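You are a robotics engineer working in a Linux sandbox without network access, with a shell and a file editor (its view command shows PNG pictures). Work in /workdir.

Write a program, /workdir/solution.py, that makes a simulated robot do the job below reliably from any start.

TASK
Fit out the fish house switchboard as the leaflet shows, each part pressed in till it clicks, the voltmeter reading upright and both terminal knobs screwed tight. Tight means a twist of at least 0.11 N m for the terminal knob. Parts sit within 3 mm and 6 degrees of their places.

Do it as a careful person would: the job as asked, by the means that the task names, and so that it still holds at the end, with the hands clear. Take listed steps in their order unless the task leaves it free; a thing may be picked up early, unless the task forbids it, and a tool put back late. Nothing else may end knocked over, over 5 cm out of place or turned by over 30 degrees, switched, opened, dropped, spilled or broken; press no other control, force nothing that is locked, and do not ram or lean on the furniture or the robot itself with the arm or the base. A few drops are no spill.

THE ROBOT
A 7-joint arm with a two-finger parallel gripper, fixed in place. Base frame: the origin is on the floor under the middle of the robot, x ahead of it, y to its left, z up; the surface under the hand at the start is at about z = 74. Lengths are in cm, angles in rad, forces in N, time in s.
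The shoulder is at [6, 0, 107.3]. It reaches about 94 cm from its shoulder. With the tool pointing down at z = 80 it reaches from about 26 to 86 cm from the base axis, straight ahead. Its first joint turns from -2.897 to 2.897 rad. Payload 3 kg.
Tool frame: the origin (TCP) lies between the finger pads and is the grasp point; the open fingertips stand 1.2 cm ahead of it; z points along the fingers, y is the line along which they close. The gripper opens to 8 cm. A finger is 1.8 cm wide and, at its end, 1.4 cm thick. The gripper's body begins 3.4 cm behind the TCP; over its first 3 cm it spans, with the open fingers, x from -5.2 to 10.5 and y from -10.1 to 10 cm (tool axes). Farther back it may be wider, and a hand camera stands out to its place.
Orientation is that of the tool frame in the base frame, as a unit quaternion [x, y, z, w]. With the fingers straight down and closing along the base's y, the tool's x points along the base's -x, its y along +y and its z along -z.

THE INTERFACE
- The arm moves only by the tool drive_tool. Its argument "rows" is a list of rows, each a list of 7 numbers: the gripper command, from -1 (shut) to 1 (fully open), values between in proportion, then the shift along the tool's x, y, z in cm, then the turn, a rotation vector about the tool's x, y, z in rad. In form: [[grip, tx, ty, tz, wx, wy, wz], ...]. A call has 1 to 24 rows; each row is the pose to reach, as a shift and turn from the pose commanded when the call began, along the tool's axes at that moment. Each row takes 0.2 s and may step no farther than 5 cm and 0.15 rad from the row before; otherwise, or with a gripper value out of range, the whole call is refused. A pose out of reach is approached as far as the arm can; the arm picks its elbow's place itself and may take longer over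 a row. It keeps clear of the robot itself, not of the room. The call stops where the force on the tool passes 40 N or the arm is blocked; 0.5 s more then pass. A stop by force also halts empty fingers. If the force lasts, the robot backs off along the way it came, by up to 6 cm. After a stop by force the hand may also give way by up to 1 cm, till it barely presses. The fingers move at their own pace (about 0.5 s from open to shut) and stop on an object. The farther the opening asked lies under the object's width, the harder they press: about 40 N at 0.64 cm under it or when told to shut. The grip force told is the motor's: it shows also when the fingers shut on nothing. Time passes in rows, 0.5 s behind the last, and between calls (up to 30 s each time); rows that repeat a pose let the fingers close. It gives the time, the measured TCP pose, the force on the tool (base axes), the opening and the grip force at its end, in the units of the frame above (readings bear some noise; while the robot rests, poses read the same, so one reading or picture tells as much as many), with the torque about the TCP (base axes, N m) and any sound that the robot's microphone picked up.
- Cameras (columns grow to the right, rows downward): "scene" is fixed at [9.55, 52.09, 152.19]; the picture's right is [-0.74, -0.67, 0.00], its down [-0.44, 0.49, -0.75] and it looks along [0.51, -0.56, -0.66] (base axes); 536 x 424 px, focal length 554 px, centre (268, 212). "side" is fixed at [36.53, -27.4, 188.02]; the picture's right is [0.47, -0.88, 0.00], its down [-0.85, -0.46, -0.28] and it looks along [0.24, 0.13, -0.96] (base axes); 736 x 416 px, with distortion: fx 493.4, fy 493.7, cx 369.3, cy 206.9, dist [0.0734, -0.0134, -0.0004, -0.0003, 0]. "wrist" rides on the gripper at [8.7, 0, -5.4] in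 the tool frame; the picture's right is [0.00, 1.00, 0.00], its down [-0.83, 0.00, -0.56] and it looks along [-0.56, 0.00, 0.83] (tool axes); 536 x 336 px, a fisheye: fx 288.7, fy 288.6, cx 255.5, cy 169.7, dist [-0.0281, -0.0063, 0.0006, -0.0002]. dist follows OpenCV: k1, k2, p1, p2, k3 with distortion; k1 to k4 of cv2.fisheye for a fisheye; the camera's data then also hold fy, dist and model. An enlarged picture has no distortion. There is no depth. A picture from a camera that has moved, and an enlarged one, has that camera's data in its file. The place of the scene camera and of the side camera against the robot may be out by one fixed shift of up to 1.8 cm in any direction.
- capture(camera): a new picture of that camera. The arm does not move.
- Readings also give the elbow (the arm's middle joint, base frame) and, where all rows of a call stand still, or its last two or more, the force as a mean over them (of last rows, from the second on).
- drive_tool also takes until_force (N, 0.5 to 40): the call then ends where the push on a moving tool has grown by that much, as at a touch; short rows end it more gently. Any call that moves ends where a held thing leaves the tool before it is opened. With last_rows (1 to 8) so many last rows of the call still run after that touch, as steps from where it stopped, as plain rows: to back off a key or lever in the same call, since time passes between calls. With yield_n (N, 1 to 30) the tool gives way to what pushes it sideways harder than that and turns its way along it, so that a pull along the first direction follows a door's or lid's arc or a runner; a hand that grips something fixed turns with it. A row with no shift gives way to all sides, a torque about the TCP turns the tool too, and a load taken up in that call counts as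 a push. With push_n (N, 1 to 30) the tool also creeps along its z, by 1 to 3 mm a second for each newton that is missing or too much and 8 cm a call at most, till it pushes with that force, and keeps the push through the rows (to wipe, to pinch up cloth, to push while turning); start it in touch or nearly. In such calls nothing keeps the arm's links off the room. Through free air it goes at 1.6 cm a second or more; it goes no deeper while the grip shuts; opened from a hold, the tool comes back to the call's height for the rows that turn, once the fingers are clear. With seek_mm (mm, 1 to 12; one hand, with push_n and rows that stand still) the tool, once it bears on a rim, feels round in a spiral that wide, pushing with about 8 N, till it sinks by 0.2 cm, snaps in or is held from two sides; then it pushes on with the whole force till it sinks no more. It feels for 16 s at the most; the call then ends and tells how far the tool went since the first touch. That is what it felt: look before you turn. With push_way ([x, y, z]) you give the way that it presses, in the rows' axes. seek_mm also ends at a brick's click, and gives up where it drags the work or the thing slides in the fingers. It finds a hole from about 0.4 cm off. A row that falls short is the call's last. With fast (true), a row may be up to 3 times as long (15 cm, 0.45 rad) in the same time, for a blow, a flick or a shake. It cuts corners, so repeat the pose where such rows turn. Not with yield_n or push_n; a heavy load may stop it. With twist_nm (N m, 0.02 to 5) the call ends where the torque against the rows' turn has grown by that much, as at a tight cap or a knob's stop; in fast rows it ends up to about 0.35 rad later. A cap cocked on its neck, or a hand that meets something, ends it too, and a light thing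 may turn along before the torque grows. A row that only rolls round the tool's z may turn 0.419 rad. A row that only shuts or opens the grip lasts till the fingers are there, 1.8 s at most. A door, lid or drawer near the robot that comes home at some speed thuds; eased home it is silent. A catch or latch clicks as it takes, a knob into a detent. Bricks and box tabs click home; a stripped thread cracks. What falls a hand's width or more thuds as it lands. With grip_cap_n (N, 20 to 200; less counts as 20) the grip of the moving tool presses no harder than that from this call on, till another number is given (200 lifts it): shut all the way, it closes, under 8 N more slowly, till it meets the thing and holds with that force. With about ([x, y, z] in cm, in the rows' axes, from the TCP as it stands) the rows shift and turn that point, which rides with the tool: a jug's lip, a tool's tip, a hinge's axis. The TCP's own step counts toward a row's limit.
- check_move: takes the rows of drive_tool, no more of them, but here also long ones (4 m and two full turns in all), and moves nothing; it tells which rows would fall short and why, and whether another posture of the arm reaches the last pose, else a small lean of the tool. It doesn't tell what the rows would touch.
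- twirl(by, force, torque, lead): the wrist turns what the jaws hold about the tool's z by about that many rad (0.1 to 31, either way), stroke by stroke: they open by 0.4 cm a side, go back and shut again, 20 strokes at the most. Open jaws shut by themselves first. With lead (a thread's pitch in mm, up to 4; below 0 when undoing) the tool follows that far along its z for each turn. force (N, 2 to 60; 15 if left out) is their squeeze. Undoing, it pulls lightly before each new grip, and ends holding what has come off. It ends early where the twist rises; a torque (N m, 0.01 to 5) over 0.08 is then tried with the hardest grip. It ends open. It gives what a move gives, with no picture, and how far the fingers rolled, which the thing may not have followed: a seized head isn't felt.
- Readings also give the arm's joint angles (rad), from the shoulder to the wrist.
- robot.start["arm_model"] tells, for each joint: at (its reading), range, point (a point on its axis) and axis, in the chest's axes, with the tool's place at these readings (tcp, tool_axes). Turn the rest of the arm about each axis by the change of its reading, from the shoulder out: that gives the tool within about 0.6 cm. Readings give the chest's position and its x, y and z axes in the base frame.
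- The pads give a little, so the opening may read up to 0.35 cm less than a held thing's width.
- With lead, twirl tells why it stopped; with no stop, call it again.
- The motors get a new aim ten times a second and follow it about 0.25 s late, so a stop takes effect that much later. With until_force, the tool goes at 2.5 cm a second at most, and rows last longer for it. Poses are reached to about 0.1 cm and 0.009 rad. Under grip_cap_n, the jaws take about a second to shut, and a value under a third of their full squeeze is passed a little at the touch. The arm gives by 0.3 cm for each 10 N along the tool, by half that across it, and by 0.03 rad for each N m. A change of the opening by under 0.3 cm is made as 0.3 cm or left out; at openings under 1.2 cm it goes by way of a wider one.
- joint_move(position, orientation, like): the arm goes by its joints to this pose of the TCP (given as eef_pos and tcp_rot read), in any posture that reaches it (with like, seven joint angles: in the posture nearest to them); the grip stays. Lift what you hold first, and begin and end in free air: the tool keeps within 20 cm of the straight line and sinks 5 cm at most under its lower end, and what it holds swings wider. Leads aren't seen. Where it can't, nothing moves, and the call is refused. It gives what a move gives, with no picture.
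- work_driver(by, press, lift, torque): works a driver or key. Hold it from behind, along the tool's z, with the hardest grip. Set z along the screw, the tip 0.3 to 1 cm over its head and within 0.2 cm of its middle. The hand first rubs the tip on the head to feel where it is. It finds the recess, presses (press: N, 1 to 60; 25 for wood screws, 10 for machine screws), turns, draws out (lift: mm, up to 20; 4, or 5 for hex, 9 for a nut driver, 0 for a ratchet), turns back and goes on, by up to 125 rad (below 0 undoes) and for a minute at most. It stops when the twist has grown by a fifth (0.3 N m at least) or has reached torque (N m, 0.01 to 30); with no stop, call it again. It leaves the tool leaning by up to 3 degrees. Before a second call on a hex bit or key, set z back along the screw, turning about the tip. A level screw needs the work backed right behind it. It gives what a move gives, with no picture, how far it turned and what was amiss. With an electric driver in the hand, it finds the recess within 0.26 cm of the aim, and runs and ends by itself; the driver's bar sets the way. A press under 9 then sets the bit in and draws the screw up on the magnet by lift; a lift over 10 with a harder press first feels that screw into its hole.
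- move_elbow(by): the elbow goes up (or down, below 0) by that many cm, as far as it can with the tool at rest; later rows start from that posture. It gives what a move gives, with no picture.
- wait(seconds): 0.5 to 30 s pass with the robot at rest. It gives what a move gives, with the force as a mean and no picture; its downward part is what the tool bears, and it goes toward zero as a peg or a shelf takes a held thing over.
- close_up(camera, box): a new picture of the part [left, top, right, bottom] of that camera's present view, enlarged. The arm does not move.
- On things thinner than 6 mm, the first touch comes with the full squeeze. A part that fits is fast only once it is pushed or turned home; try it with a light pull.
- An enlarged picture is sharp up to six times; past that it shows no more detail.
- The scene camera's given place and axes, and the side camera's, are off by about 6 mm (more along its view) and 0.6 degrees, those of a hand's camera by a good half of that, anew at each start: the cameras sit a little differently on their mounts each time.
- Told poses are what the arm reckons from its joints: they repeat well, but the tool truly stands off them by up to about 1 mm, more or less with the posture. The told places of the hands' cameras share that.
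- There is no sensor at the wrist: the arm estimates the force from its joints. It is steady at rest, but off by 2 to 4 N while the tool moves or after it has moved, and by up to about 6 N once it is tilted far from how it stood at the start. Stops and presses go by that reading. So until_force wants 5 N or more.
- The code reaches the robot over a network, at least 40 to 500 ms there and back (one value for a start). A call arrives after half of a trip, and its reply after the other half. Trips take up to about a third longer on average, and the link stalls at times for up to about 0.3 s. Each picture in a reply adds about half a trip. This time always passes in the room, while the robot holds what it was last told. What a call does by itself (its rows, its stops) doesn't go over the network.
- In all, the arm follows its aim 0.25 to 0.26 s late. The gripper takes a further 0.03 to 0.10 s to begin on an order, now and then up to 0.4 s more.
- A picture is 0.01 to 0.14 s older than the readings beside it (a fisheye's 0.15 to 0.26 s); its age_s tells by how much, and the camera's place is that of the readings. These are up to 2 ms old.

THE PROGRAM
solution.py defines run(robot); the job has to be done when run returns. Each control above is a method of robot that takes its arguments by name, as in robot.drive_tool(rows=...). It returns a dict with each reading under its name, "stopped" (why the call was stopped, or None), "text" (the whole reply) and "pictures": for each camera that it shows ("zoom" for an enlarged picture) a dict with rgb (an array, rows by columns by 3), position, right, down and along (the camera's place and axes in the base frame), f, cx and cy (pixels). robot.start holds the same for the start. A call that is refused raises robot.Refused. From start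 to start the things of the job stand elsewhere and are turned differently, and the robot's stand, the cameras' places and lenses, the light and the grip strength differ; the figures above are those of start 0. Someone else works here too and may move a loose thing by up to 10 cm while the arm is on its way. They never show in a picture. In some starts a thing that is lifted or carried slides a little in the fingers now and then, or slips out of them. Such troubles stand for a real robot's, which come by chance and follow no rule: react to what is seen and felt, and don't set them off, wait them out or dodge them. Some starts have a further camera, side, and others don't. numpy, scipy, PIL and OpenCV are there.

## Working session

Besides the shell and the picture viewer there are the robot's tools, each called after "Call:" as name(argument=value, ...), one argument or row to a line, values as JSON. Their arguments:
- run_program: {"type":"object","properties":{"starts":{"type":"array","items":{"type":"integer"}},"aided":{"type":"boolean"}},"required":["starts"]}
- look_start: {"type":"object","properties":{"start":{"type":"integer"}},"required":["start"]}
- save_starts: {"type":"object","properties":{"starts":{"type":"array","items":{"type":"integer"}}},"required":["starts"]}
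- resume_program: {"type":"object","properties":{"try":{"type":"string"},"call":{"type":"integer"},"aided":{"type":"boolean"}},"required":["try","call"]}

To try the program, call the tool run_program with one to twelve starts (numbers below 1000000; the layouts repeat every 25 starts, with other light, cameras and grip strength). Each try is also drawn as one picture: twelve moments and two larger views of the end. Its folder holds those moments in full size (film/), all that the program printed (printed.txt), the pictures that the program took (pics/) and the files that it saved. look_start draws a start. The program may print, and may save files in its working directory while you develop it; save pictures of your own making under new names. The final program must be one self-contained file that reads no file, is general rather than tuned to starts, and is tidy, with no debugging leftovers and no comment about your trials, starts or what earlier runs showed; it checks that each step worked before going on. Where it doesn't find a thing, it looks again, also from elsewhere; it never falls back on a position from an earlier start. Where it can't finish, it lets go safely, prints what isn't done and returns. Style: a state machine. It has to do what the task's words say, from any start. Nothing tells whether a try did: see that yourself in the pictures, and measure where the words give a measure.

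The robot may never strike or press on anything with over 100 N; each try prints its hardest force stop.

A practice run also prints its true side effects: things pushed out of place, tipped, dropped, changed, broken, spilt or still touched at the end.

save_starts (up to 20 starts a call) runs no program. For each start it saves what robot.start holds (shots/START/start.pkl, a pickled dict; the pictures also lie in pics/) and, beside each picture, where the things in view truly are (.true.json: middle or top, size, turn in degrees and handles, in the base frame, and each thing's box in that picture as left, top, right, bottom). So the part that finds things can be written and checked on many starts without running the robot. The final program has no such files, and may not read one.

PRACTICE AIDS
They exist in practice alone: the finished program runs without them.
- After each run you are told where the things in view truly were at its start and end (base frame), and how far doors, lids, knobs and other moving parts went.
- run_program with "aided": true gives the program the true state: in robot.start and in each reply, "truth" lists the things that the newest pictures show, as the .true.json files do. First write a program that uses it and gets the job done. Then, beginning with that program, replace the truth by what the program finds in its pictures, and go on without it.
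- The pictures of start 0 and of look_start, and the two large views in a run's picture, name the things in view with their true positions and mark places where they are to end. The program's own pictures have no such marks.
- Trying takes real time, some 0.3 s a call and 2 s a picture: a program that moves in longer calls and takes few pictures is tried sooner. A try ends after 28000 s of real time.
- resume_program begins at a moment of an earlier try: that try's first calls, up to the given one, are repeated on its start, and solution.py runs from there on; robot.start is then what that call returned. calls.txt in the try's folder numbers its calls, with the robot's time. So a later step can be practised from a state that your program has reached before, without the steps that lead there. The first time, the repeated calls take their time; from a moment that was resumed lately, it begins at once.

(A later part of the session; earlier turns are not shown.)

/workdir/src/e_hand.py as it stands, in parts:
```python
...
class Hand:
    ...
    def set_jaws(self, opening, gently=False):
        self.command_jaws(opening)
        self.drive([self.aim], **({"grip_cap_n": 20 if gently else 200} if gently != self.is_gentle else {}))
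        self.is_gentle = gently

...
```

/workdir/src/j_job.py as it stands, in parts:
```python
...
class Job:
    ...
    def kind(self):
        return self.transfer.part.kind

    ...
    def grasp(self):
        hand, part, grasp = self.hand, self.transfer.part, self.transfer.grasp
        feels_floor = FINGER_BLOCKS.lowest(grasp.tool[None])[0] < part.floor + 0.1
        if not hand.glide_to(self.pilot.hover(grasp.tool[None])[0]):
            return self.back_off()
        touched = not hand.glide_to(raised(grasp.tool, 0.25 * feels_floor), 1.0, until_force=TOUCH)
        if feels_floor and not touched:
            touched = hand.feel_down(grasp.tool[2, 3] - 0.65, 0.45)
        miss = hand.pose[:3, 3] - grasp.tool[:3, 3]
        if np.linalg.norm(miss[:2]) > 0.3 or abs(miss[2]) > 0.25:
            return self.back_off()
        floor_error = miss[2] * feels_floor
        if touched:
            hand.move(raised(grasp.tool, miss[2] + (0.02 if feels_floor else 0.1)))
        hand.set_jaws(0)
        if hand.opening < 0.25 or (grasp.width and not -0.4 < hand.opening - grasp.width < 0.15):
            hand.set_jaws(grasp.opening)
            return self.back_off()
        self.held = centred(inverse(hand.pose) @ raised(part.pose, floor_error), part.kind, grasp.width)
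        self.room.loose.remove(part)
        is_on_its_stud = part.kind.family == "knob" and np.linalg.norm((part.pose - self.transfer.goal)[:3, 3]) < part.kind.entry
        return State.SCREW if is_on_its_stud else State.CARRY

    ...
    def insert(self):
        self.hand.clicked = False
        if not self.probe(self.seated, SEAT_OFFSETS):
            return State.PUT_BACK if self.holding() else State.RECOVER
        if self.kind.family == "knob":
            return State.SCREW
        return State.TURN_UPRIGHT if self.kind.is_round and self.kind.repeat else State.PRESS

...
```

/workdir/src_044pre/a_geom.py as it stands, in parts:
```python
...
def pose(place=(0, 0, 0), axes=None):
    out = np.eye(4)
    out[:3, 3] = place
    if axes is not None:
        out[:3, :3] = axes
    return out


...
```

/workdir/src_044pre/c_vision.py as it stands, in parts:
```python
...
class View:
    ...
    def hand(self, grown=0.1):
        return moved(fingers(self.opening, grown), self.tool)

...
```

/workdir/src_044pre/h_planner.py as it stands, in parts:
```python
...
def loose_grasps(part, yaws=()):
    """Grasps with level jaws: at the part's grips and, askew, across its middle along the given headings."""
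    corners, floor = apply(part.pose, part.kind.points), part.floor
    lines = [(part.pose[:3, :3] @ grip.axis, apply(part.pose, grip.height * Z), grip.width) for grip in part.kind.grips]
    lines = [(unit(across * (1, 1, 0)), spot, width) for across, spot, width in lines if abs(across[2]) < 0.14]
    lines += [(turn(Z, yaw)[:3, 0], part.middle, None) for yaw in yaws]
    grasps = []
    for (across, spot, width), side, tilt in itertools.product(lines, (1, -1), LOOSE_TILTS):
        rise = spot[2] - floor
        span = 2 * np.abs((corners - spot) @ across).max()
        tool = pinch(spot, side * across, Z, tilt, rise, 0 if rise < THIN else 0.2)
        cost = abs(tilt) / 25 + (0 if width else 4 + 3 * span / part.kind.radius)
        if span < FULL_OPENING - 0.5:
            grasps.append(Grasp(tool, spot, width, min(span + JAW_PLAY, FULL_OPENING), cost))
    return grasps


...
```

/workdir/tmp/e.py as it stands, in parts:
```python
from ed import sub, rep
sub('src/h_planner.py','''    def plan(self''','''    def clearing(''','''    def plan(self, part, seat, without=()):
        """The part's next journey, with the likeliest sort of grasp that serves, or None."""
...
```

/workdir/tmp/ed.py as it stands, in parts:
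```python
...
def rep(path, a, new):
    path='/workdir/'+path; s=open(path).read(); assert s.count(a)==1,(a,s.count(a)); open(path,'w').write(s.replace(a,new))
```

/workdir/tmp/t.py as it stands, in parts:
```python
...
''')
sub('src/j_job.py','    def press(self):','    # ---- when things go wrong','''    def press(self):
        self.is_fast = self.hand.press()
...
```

```bash
cd /workdir && python - <<'E'
import sys; sys.path.insert(0,'tmp')
from ed import sub, rep
rep('src/j_job.py',"""        hand.set_jaws(0)
        if hand.opening < 0.25""","""        hand.set_jaws(0, gently=part.kind.family == "fuse" and self.transfer.onto == "bench")
        if hand.opening < 0.25""")
rep('src/h_planner.py',"""        cost = abs(tilt) / 25 + (0 if width else 4 + 3 * span / part.kind.radius)
""","""        may_spin_out = part.kind.family == "fuse" and 0.37 < abs(across @ part.pose[:3, 0]) < 0.73
        cost = abs(tilt) / 25 + (0 if width else 4 + 3 * span / part.kind.radius + 6 * may_spin_out)
""")
E
sh tmp/ps.sh
```

```text
0 n=41 1.1;1 n=44 0.9;2 n=44 1.8;3 n=43 1.4;4 n=39 0.8;5 n=39 0.8;6 n=44 1.0;7 n=41 0.9;8 n=40 0.9;9 n=41 0.8;10 n=42 1.8;11 n=40 0.9;12 n=40 2.8;Counter({(2, 1, 0,;13 n=42 1.0;14 n=39 0.8;15 n=42 0.8;16 n=40 0.8;17 n=43 1.0;18 n=41 1.0;19 n=43 0.8;20 n=41 2.3;21 n=42 0.9;22 n=43 1.1;23 n=45 0.9;24 n=42 1.2;Counter({(2, 1, 0,;
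 50 be12 19 be18 103 be24 7 be32 10 be44 15 be47 59 be50 78 be6 150 ra50 
```

```bash
cd /workdir && cat src/c_vision.py
```

```text
# ---------------------------------------------------------------- colours

WOOD = np.array([170.0, 128.0, 84.0])

# Clusters of colour, once the bench is balanced to WOOD: the middle and the spread of
# log(red / green), log(green / blue) and log(green).
CLUSTERS = [
    ("wood", (0.27, 0.39, 4.85), (0.04, 0.05, 0.28)),
    ("wood", (0.32, 0.44, 4.45), (0.05, 0.06, 0.25)),
    ("red", (1.25, 0.30, 3.90), (0.28, 0.16, 0.40)),
    ("orange", (0.60, 1.25, 4.65), (0.09, 0.42, 0.45)),
    ("yellow", (0.26, 1.45, 5.00), (0.07, 0.38, 0.35)),
    ("green", (-0.65, 0.72, 4.75), (0.32, 0.20, 0.50)),
    ("blue", (-0.40, -0.44, 4.55), (0.20, 0.15, 0.45)),
    ("dark", (0.10, 0.07, 3.80), (0.08, 0.08, 0.40)),
    ("dark", (0.23, 0.26, 3.60), (0.08, 0.11, 0.35)),
    ("pale", (0.07, 0.08, 5.05), (0.06, 0.07, 0.38)),
    ("pale", (0.16, 0.21, 4.95), (0.05, 0.06, 0.32)),
]
TONES = list(dict.fromkeys(name for name, _, _ in CLUSTERS))

# How well each tone speaks for a paint, from -1 (also for all that are left out) to 1.
SHOWS = {
    "red": {"red": 1, "dark": -0.3, "orange": -0.3},
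    "orange": {"orange": 1, "red": 0, "wood": -0.6},
    "yellow": {"yellow": 1, "wood": -0.6},
    "green": {"green": 1, "dark": -0.2},
    "blue": {"blue": 1, "dark": -0.3},
    "dark": {"dark": 1, "pale": -0.2, "wood": -0.7},
    "ink": {"dark": 1, "pale": -0.5, "wood": -0.2},
    "slit": {"dark": 1, "wood": 0},
    "recess": {"dark": 1, "pale": 0, "blue": 0},
    "grey": {"pale": 1, "dark": 0.5},
    "white": {"pale": 1, "dark": -0.5, "wood": -0.6},
    "clear": {"pale": 1, "dark": 0, "wood": -0.6},
    "ivory": {"pale": 1, "wood": -0.15},
    "slate": {"blue": 1, "pale": 0, "dark": 0},
    "metal": {"pale": 1, "dark": 0.2, "wood": -0.1},
    "chrome": {"pale": 0.3, "dark": 0.2, "wood": 0, "orange": -0.5},
    "brass": {"yellow": 1, "orange": 1, "wood": 0.3, "pale": 0},
    "timber": {"wood": 0},
    "bench": {tone: 0 for tone in TONES} | {"wood": 1, "pale": -1},
    "paper": {tone: 0.3 for tone in TONES} | {"pale": 1, "wood": -1},
    "any": {tone: 0 for tone in TONES},
}
SHOWS |= {colour + " print": {colour: 1, "pale": 0, "dark": 0, "wood": 0} for colour in ("red", "yellow", "blue")}
EVIDENCE = {paint: np.array([tones.get(tone, -1) for tone in TONES], np.float32) for paint, tones in SHOWS.items()}


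def tones_of(rgb):
    """Each tone's share of every pixel."""
    logs = np.log(rgb + 8.0, dtype=np.float32)
    traits = np.stack([logs[..., 0] - logs[..., 1], logs[..., 1] - logs[..., 2], logs[..., 1]], -1)
    shares = np.zeros((*rgb.shape[:-1], len(TONES)), np.float32)
    for tone, middle, spread in CLUSTERS:
        off = (((traits - np.float32(middle)) / np.float32(spread)) ** 2).sum(-1)
        shares[..., TONES.index(tone)] += (1 + off / 12) ** -7.5 / np.prod(spread)
    return shares / (shares.sum(-1, keepdims=True) + 1e-30)


def bench_balance(rgb):
    """The gains that bring the bench in this picture to WOOD."""
    pixels = rgb.reshape(-1, 3)[::7].astype(float) + 1
    warm = pixels[(pixels[:, 0] > 1.35 * pixels[:, 2]) & (pixels[:, 1] > 50)]
    return WOOD / np.median(warm if len(warm) > 100 else pixels, 0)


# ---------------------------------------------------------------- pictures

@dataclass
class Lens:
    """What is learnt about the wrist camera: how it truly sits on its mount, and its colour gains."""
    seating: np.ndarray = field(default_factory=lambda: np.eye(4))
    gains: np.ndarray = field(default_factory=lambda: np.ones(3))


class View:
    """An enlarged wrist picture with its camera."""

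    def __init__(self, picture, lens, tool, opening):
        self.raw, self.lens, self.tool, self.opening = picture["rgb"], lens, tool, opening
        self.f, self.centre = picture["f"], np.array([picture["cx"], picture["cy"]]) - 0.5
        axes = Rotation.from_matrix(np.c_[picture["right"], picture["down"], picture["along"]]).as_matrix()
        self.told = pose(picture["position"], axes)
        self.shape = self.raw.shape[:2]
        self.accounted = np.zeros(self.shape, np.float32)

    @property
    def camera(self):
        return self.told @ self.lens.seating

    @property
    def eye(self):
        return self.camera[:3, 3]

    @cached_property
    def balanced(self):
        """The picture with the bench brought to WOOD. Overexposed red is told from the other two colours."""
        rgb = self.raw.astype(np.float32) * np.float32(self.lens.gains)
        likely = rgb[..., 1] * np.clip(rgb[..., 1] / (rgb[..., 2] + 1), 1, 1.45) ** 0.65
        rgb[..., 0] = np.maximum(rgb[..., 0], likely * (self.raw[..., 0] > 246))
        sample = rgb[::8, ::8]
        wood = tones_of(sample)[..., 0] > 0.8
        return rgb * np.float32(np.clip(WOOD[1] / np.median(sample[wood, 1]), 0.7, 1.4) if wood.mean() > 0.25 else 1)

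    def colours(self, blur=0.7):
        return cv2.GaussianBlur(self.balanced, (0, 0), blur)

    @cached_property
    def tones(self):
        return tones_of(self.colours())

    def pixels_of(self, seen):
        """Pixels of points that are given in the camera's frame."""
        return seen[..., :2] / np.maximum(seen[..., 2:], 0.5) * self.f + self.centre

    def project(self, points):
        return self.pixels_of(apply(inverse(self.camera), points))

    def on_level(self, pixels, height):
        rays = np.c_[(np.atleast_2d(pixels) - self.centre) / self.f, np.ones(len(np.atleast_2d(pixels)))]
        rays = rays @ self.camera[:3, :3].T
        return self.eye + rays * ((height - self.eye[2]) / np.minimum(rays[:, 2], -1e-3))[:, None]

    def hand(self, grown=0.1):
        return moved(fingers(self.opening, grown), self.tool)

    def shadow_of(self, solids):
        """The pixels that the solids cover."""
        mask = np.zeros(self.shape, np.uint8)
        for solid in solids:
            if not solid.is_print:
                fill(mask, self.project(solid.points), 1)
        return mask > 0

    def evidence_for(self, solids, place):
        """How well each pixel speaks for the paint of a shape that covers it."""
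        stencil = np.zeros(self.shape, np.uint8)
        for i in back_to_front(solids, apply(inverse(place), self.eye)):
            fill(stencil, self.project(apply(place, solids[i].points)), i + 1)
        return (self.tones * np.array([EVIDENCE["any"]] + [EVIDENCE[solid.paint] for solid in solids])[stencil]).sum(2)

    def open_pixels(self, hidden_by=()):
        """The pixels that show neither the hand nor the given solids."""
        mask = ~self.shadow_of(self.hand(0.4) + list(hidden_by))
        mask[max(0, int(self.centre[1] + 0.68 * self.f)):] = False
        return mask

    def flatten(self, middle, half, step, hidden_by=()):
        """The colours as they lie on the level plane round a point (rows along y), where they show,
        and how far known things account for them."""
        offsets = (np.arange(2 * int(half / step) + 1) - int(half / step)) * step
        points = middle + np.stack([*np.meshgrid(offsets, offsets), np.zeros((len(offsets),) * 2)], -1)
        where = self.project(points).astype(np.float32)
        blur = max(0.5, 0.35 * step * self.f / np.linalg.norm(middle - self.eye))
        rgb = cv2.remap(self.colours(blur), where, None, cv2.INTER_LINEAR)
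        masks = self.open_pixels(hidden_by).astype(np.uint8), np.maximum(self.accounted, 0)
        return rgb, *(cv2.remap(mask, where, None, cv2.INTER_NEAREST) for mask in masks)

    def flat_tones(self, middle, half, step, hidden_by=()):
        rgb, shown, accounted = self.flatten(middle, half, step, hidden_by)
        return tones_of(rgb) * (shown * (1 - accounted))[..., None]


def fill(canvas, pixels, value):
    corners = cv2.convexHull(np.round(np.clip(pixels, -2e4, 2e4) * 8).astype(np.int32))
    cv2.fillConvexPoly(canvas, corners, value, shift=3)


def back_to_front(solids, eye):
    """The order in which to paint solids that are stacked along their frame's z."""
    order = sorted(range(len(solids)), key=lambda i: -abs(solids[i].middle[2] - eye[2]))
    return [i for i in order if not solids[i].is_print or solids[i].normals[-1] @ eye > solids[i].offsets[-1]]


# ---------------------------------------------------------------- rough search

@dataclass
class Match:
    score: float
    share: float
    pose: np.ndarray


def search(view, solids, attitudes, middle, reach, step, hidden_by=()):
    """Slides each attitude of a shape over the level plane round a point.

    An attitude is the shape's pose with that point's x and y taken as zero. Returns the best match
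    of each, scored by the colours and edges that speak for it and by their share of the whole.
    """
    corners = np.vstack([solid.points for solid in solids])
    starts = np.cumsum([0] + [len(solid.points) for solid in solids])
    under, farthest = pose((middle[0], middle[1], 0)), 3 * np.linalg.norm(corners, axis=1).max()
    flat = []
    for attitude in attitudes:
        rays = apply(under @ attitude, corners) - view.eye
        spots = view.eye + rays * ((middle[2] - view.eye[2]) / np.minimum(rays[:, 2:], -1e-3)) - middle
        flat.append(np.clip(spots[:, :2], -farthest, farthest) / step)
    size, slide = int(np.abs(flat).max()) + 2, int(reach / step)
    rgb, shown, accounted = view.flatten(middle, (size + slide + 0.5) * step, step, hidden_by)
    tones, root = tones_of(rgb) * shown[..., None], np.sqrt(rgb + 20)
    slopes = np.linalg.norm(np.concatenate(np.gradient(root, axis=(0, 1)), 2), axis=2) / root.mean(2)
    edges = 2 * (np.minimum(slopes / 0.05, 1) - 0.35) * cv2.erode(shown, np.ones((3, 3), np.uint8))
    paints = list(dict.fromkeys(solid.paint for solid in solids))
    evidence = [tones @ EVIDENCE[paint] for paint in paints]
    evidence = [np.ascontiguousarray(plain - accounted * np.maximum(plain, 0)) for plain in evidence]
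    matches = []
    for attitude, pixels in zip(attitudes, flat):
        stencil = np.zeros((2 * size + 1,) * 2, np.uint8)
        for i in back_to_front(solids, apply(inverse(under @ attitude), view.eye)):
            fill(stencil, pixels[starts[i]:starts[i + 1]] + size, paints.index(solids[i].paint) + 1)
        borders = cv2.morphologyEx(stencil, cv2.MORPH_GRADIENT, cv2.getStructuringElement(cv2.MORPH_CROSS, (3, 3))) > 0
        scores, whole = cv2.matchTemplate(edges, borders.astype(np.float32), cv2.TM_CCORR), borders.sum() + 1
        for k, paint in enumerate(paints):
            mask = (stencil == k + 1).astype(np.float32)
            scores += cv2.matchTemplate(evidence[k], mask, cv2.TM_CCORR)
            whole += mask.sum() * EVIDENCE[paint].max()
        _, best, _, where = cv2.minMaxLoc(scores)
        whole -= min(whole / 2, accounted[where[1]:, where[0]:][:len(stencil), :len(stencil)][stencil > 0].sum())
        shift = (np.array(where) - len(scores) // 2) * step
        matches.append(Match(best * step ** 2, best / whole, pose((*shift, 0)) @ under @ attitude))
    return matches


def best_of(matches):
    return max(matches, key=lambda match: match.score)


# ---------------------------------------------------------------- fine fit to edges

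def outline(solids, eye, spacing, blockers=()):
    """Points on the edges that show from the eye, with outward normals and the paint inside them."""
    points, normals, owners = [], [], []
    for k, solid in enumerate(solids):
        facing = solid.normals @ eye > solid.offsets
        edges = solid.edges
        edges = edges[:len(edges) * facing[-1]] if solid.is_print else edges[facing[edges[:, 2]] != facing[edges[:, 3]]]
        first, run = solid.points[edges[:, 0]], solid.points[edges[:, 1]] - solid.points[edges[:, 0]]
        lengths = np.linalg.norm(run, axis=1)
        if lengths.sum() < spacing:
            continue
        marks = np.arange(spacing / 2, lengths.sum(), spacing)
        edge = np.searchsorted(np.cumsum(lengths), marks)
        left = np.cumsum(lengths)[edge] - marks
        keep = np.minimum(left, lengths[edge] - left) >= solid.fillet
        edge, left = edge[keep], left[keep]
        out = unit(np.cross(run[edge], first[edge] - eye))
        out *= np.sign(((first[edge] - solid.middle) * out).sum(1))[:, None]
        corner = sum(np.abs((out * solid.normals[edges[edge, side]]).sum(1)) for side in (2, 3)) - 1
        points.append(first[edge] + run[edge] * (1 - left / lengths[edge])[:, None])
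        normals.append(np.c_[out, solid.fillet * corner])
        owners.append(np.full(len(edge), k))
    if not points:
        return np.zeros((0, 3)), np.zeros((0, 3)), np.zeros(0, str)
    points, normals, owners = np.vstack(points), np.vstack(normals), np.concatenate(owners)
    normals, rounding = normals[:, :3], normals[:, 3:]
    everything = list(solids) + list(blockers)
    paints = np.array([solid.paint for solid in everything] + ["nothing"])
    inside, _ = cast(everything, eye, unit(points - 0.015 * normals - eye))
    outside, behind = cast(everything, eye, unit(points + 0.04 * normals - eye))
    covered = ((outside >= len(solids)) | (paints[outside] == "any")) & (behind < np.linalg.norm(points - eye, axis=1) + 0.5)
    keep = (inside == owners) & (paints[outside] != paints[owners]) & (paints[owners] != "any") & ~covered
    return (points - normals * rounding)[keep], normals[keep], paints[owners[keep]]


def find_edges(colours, pixels, normals, paints, reach):
    """For each point, how far along its normal the likeliest edge lies, and how clear it is (0 to 1)."""
    steps = np.arange(-reach - 3, reach + 3.5)
    line = pixels[:, None] + steps[None, :, None] * normals[:, None]
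    aside = normals[:, None, ::-1] * (-1.5, 1.5)
    profile = sum(cv2.remap(colours, (line + k * aside).astype(np.float32), None, cv2.INTER_LINEAR,
                            borderMode=cv2.BORDER_REPLICATE) for k in (-1, 0, 1)) / 3
    root = np.sqrt(profile + 20)
    slope = np.linalg.norm(root[:, 2:] - root[:, :-2], axis=2) / root[:, 1:-1].mean(2)
    fits = (tones_of(profile) * np.array([EVIDENCE[paint] for paint in paints])[:, None]).sum(2)
    drop = np.clip(fits[:, :-6] - fits[:, 6:], -0.2, 1)
    before, here, after = slope[:, 1:-3], slope[:, 2:-2], slope[:, 3:-1]
    steps = steps[3:-3]
    merit = np.minimum(here, 0.5) * (0.3 + drop) * np.exp(-0.5 * (steps / reach) ** 2)
    merit *= (here >= before) & (here >= after)
    rows, k = np.arange(len(pixels)), merit.argmax(1)
    a, b, c = before[rows, k], here[rows, k], after[rows, k]
    offsets = steps[k] + np.clip(0.5 * (a - c) / np.minimum(a - 2 * b + c, -1e-6), -0.5, 0.5)
    return offsets, np.clip((b - 0.015) / 0.06, 0, 1) * (merit[rows, k] > 0)


@dataclass
class Fit:
    values: np.ndarray
    support: float
    length: float
    doubt: np.ndarray


def align(solids, views, place, spread, reach, spacing=0.1, blockers=lambda view: ()):
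    """Lays a shape's edges on those of the pictures.

    place(values, view) gives the shape's pose in a view's camera; the values start at zero and are
    expected to stay within their spread. The fit tells what share of the outline found an edge, how
    long that outline is and how uncertain each value remains.
    """
    spread = np.asarray(spread, float)
    values = np.zeros(len(spread))
    pictures = [view.colours() for view in views]
    in_front = [moved(view.hand() + list(blockers(view)), inverse(view.camera)) for view in views]
    support, length, doubt = 0.0, 0.0, spread
    for stage in np.geomspace(reach, 0.04, 3 + int(np.log2(reach / 0.04))):
        slopes, misses, weights, grains = [], [], [], []
        for view, colours, front in zip(views, pictures, in_front):
            seen = place(values, view)
            points, normals, paints = outline(solids, inverse(seen)[:3, 3], spacing, moved(front, inverse(seen)))
            ahead = apply(seen, points)
            pixels = view.pixels_of(ahead)
            shown = ((pixels > 3) & (pixels < np.array(view.shape[::-1]) - 4)).all(1) & (ahead[:, 2] > 2)
            shown &= ahead[:, 1] < 0.7 * ahead[:, 2]
            if shown.sum() < 3:
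                continue
            points, normals, paints, pixels = points[shown], normals[shown], paints[shown], pixels[shown]
            normals = unit(view.pixels_of(apply(seen, points + 0.01 * normals)) - pixels)
            grain = np.median(ahead[shown, 2]) / view.f
            offsets, clearness = find_edges(colours, pixels, normals, paints, max(2, round(stage / grain)))
            shifts = [view.pixels_of(apply(place(values + 1e-5 * one, view), points)) - pixels
                      for one in np.eye(len(values))]
            slopes.append((np.array(shifts) * normals).sum(2).T * grain / 1e-5)
            misses.append(offsets * grain)
            weights.append(clearness)
            grains.append(np.full(len(offsets), max(0.6 * grain, 0.012)))
        if not slopes:
            return Fit(values, 0.0, 0.0, spread)
        slopes, misses, weights, grains = (np.concatenate(part) for part in (slopes, misses, weights, grains))
        change = np.zeros(len(values))
        for _ in range(6):
            trust = weights * spacing / (2 * grains) ** 2
            trust = trust / (1 + ((misses - slopes @ change) / np.maximum(grains, stage / 3)) ** 2)
            normal = slopes.T @ (slopes * trust[:, None]) + np.diag(spread ** -2)
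            change = np.linalg.solve(normal, slopes.T @ (trust * misses) - values / spread ** 2)
        values = values + change
        support = np.mean(weights * (np.abs(misses - slopes @ change) < 2.5 * grains))
        length, doubt = len(misses) * spacing, np.sqrt(np.diag(np.linalg.inv(normal)))
    return Fit(values, support, length, doubt)


def about(guess, middle, values):
    """The guess, shifted and turned about a point of it along the base's axes."""
    pivot = pose(apply(guess, middle))
    return pivot @ nudge(values) @ inverse(pivot) @ guess


def refine(solids, views, guess, spread, reach, middle=(0, 0, 0), **options):
    """The pose near the guess that fits the pictures best, and the fit."""
    fit = align(solids, views, lambda values, view: inverse(view.camera) @ about(guess, middle, values),
                spread, reach, **options)
    return about(guess, middle, fit.values), fit


def on_a_level(shift, degrees, height=0.03):
    """The spread of a pose that is free only to slide and turn on what it rests on."""
    return [shift, shift, height, 0.002, 0.002, np.radians(degrees)]
```

```bash
cd /workdir && cat src/d_arm.py; cat src/*.py > /tmp/all.py; awk 'length>120{print FILENAME":"FNR": "length}' src/*.py; python -m pyflakes /tmp/all.py
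```

```text
# ---------------------------------------------------------------- the arm's kinematics

TOOL_DOWN = np.diag([-1.0, 1.0, -1.0])

# The elbow and the wrist stay bent by this much (rad), since the arm may flip over where they are straight.
ELBOW_BEND, WRIST_BEND, WRIST_SWIVEL = 0.5, 0.22, 2.0
ARM_LENGTH, WRIST_BEHIND, WRIST_ASIDE = 72.2, 20.7, 8.8
LEVERS = np.array([75, 75, 40, 55, 22, 25, 12])


def twist_of(axes):
    """The heading (rad) that tool axes have once their lean from straight down is taken out."""
    along = axes[:, :, 2]
    lean = unit(np.cross(-Z, along)) * np.arccos(np.clip(-along[:, 2], -1, 1))[:, None]
    level = Rotation.from_rotvec(-lean).as_matrix() @ axes
    return np.arctan2(-level[:, 1, 0], -level[:, 0, 0])


def leaning(place, facing, tilt):
    """A tool pose whose camera lies on the side of that heading, and whose fingers are swung that way by the tilt."""
    return pose(place) @ turn(Z, facing + 180) @ pose(axes=TOOL_DOWN) @ turn(Y, tilt)


class Kinematics:
    """Forward and inverse kinematics for many poses at once."""

    def __init__(self, start):
        model = start["arm_model"]
        chest = pose(start["chest position"], np.transpose(start["chest axes"]))
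        self.at = np.array(model["at"])
        self.low, self.high = np.transpose(model["range"])
        self.points = apply(chest, model["point"])
        self.axes = unit(np.array(model["axis"]) @ chest[:3, :3].T)
        self.tool = chest @ pose(model["tcp"], np.transpose(model["tool_axes"]))
        self.shoulder = self.points[0]
        self.skew = np.array([np.cross(np.eye(3), axis) for axis in self.axes])

    def forward(self, joints):
        """Tool poses, and each joint's point and axis."""
        count = len(joints)
        turned, shift = np.tile(np.eye(3), (count, 1, 1)), np.zeros((count, 3))
        points, axes = np.zeros((2, count, 7, 3))
        for j, skew in enumerate(self.skew):
            points[:, j], axes[:, j] = turned @ self.points[j] + shift, turned @ self.axes[j]
            angle = (joints[:, j] - self.at[j])[:, None, None]
            turned = turned @ (np.eye(3) + np.sin(angle) * skew + (1 - np.cos(angle)) * (skew @ skew))
            shift = points[:, j] - turned @ self.points[j]
        return poses_from(shift, turned) @ self.tool, points, axes

    def bearing(self, places):
        offset = np.asarray(places).reshape(-1, 3) - self.shoulder
        return np.arctan2(offset[:, 1], offset[:, 0])

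    def roll_for(self, targets):
        """The last joint's angle that goes with each pose's heading, within that joint's range."""
        middle = (self.low[6] + self.high[6]) / 2
        roll = self.bearing(targets[:, :3, 3]) - twist_of(targets[:, :3, :3])
        return (roll - middle + np.pi) % (2 * np.pi) - np.pi + middle

    def within_span(self, targets):
        """A quick test of whether the arm is long enough for each pose."""
        back = ((self.shoulder - targets[:, :3, 3])[:, None] @ targets[:, :3, :3])[:, 0]
        return np.hypot(np.hypot(back[:, 0], back[:, 1]) - WRIST_ASIDE, back[:, 2] + WRIST_BEHIND) < ARM_LENGTH

    def solve(self, targets, near=None):
        """Elbow-up joint angles for the poses, near given ones if there are any, and whether each pose is reached."""
        targets = np.asarray(targets).reshape(-1, 4, 4)
        if near is None:
            near = np.tile([0, 0.4, 0, 1.6, 0, 1.1, 0], (len(targets), 1))
            near[:, 0], near[:, 6] = self.bearing(targets[:, :3, 3]), self.roll_for(targets)
        low, high = self.low + 0.1, self.high - 0.1
        low[3], low[4], high[4], low[5] = ELBOW_BEND, -WRIST_SWIVEL, WRIST_SWIVEL, WRIST_BEND
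        joints = np.clip(np.broadcast_to(near, (len(targets), 7)), low, high)
        for step in range(45):
            tools, points, axes = self.forward(joints)
            miss = np.c_[(targets[:, :3, 3] - tools[:, :3, 3]) / 30,
                         Rotation.from_matrix(targets[:, :3, :3] @ tools[:, :3, :3].transpose(0, 2, 1)).as_rotvec()]
            jacobian = np.concatenate([np.cross(axes, tools[:, None, :3, 3] - points) / 30, axes], 2)
            free = np.where((joints <= low) | (joints >= high), 0.05, 1.0)[:, :, None]
            ease = np.zeros_like(joints)
            ease[:, 2] = -0.3 * joints[:, 2] * (step < 35)
            wanted = miss - (ease[:, :, None] * jacobian).sum(1)
            normal = jacobian.transpose(0, 2, 1) @ (free * jacobian) + (2e-2 if step < 15 else 1e-3) * np.eye(6)
            change = ((free * jacobian) @ np.linalg.solve(normal, wanted[:, :, None]))[:, :, 0] + ease
            joints = np.clip(joints + change * np.minimum(1, 0.3 / np.abs(change).max(1, initial=1e-9))[:, None],
                             low, high)
        reached = (np.linalg.norm(miss[:, :3], axis=1) < 0.12 / 30) & (np.linalg.norm(miss[:, 3:], axis=1) < 0.01)
        return joints, reached & (np.abs(joints[:, 2]) < 0.3)

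    @staticmethod
    def sweep(stops):
        """Closely spaced joint angles on the way from each set of joint angles to the next."""
        return np.vstack([np.linspace(a, b, 3 + int(np.linalg.norm((b - a) * LEVERS) / 2.5))
                          for a, b in zip(stops, stops[1:])])

    def links(self, joints):
        """Boxes that cover the forearm and the wrist: their poses and half sizes."""
        _, points, axes = self.forward(joints)
        elbow, wrist, across = points[:, 3], points[:, 5], axes[:, 5]
        level = unit(np.cross(across, Z + 1e-3 * X))
        forearm = unit(elbow - wrist)
        beside = unit(np.cross(forearm, across))
        poses = [poses_from(wrist, np.stack([across, level, np.cross(across, level)], 2)),
                 poses_from((elbow + wrist) / 2, np.stack([np.cross(beside, forearm), beside, forearm], 2))]
        return np.stack(poses, 1), np.array([(12.0, 5.2, 5.4), (9.0, 6.5, 17.0)])


src/c_vision.py:261: 125
src/e_hand.py:17: 123
src/e_hand.py:126: 123
src/f_room.py:65: 122
src/f_room.py:80: 131
src/f_room.py:150: 125
src/f_room.py:203: 121
src/g_finding.py:19: 123
src/g_finding.py:104: 123
src/g_finding.py:241: 122
src/h_planner.py:21: 121
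src/h_planner.py:94: 125
src/h_planner.py:96: 127
src/h_planner.py:159: 131
src/h_planner.py:288: 126
src/h_planner.py:293: 121
src/i_scout.py:46: 123
src/i_scout.py:53: 128
src/i_scout.py:70: 121
src/i_scout.py:87: 127
src/i_scout.py:124: 125
src/j_job.py:14: 128
src/j_job.py:200: 129
src/j_job.py:350: 122
src/j_job.py:379: 128
src/j_job.py:416: 124
python3.13: No module named pyflakes
```

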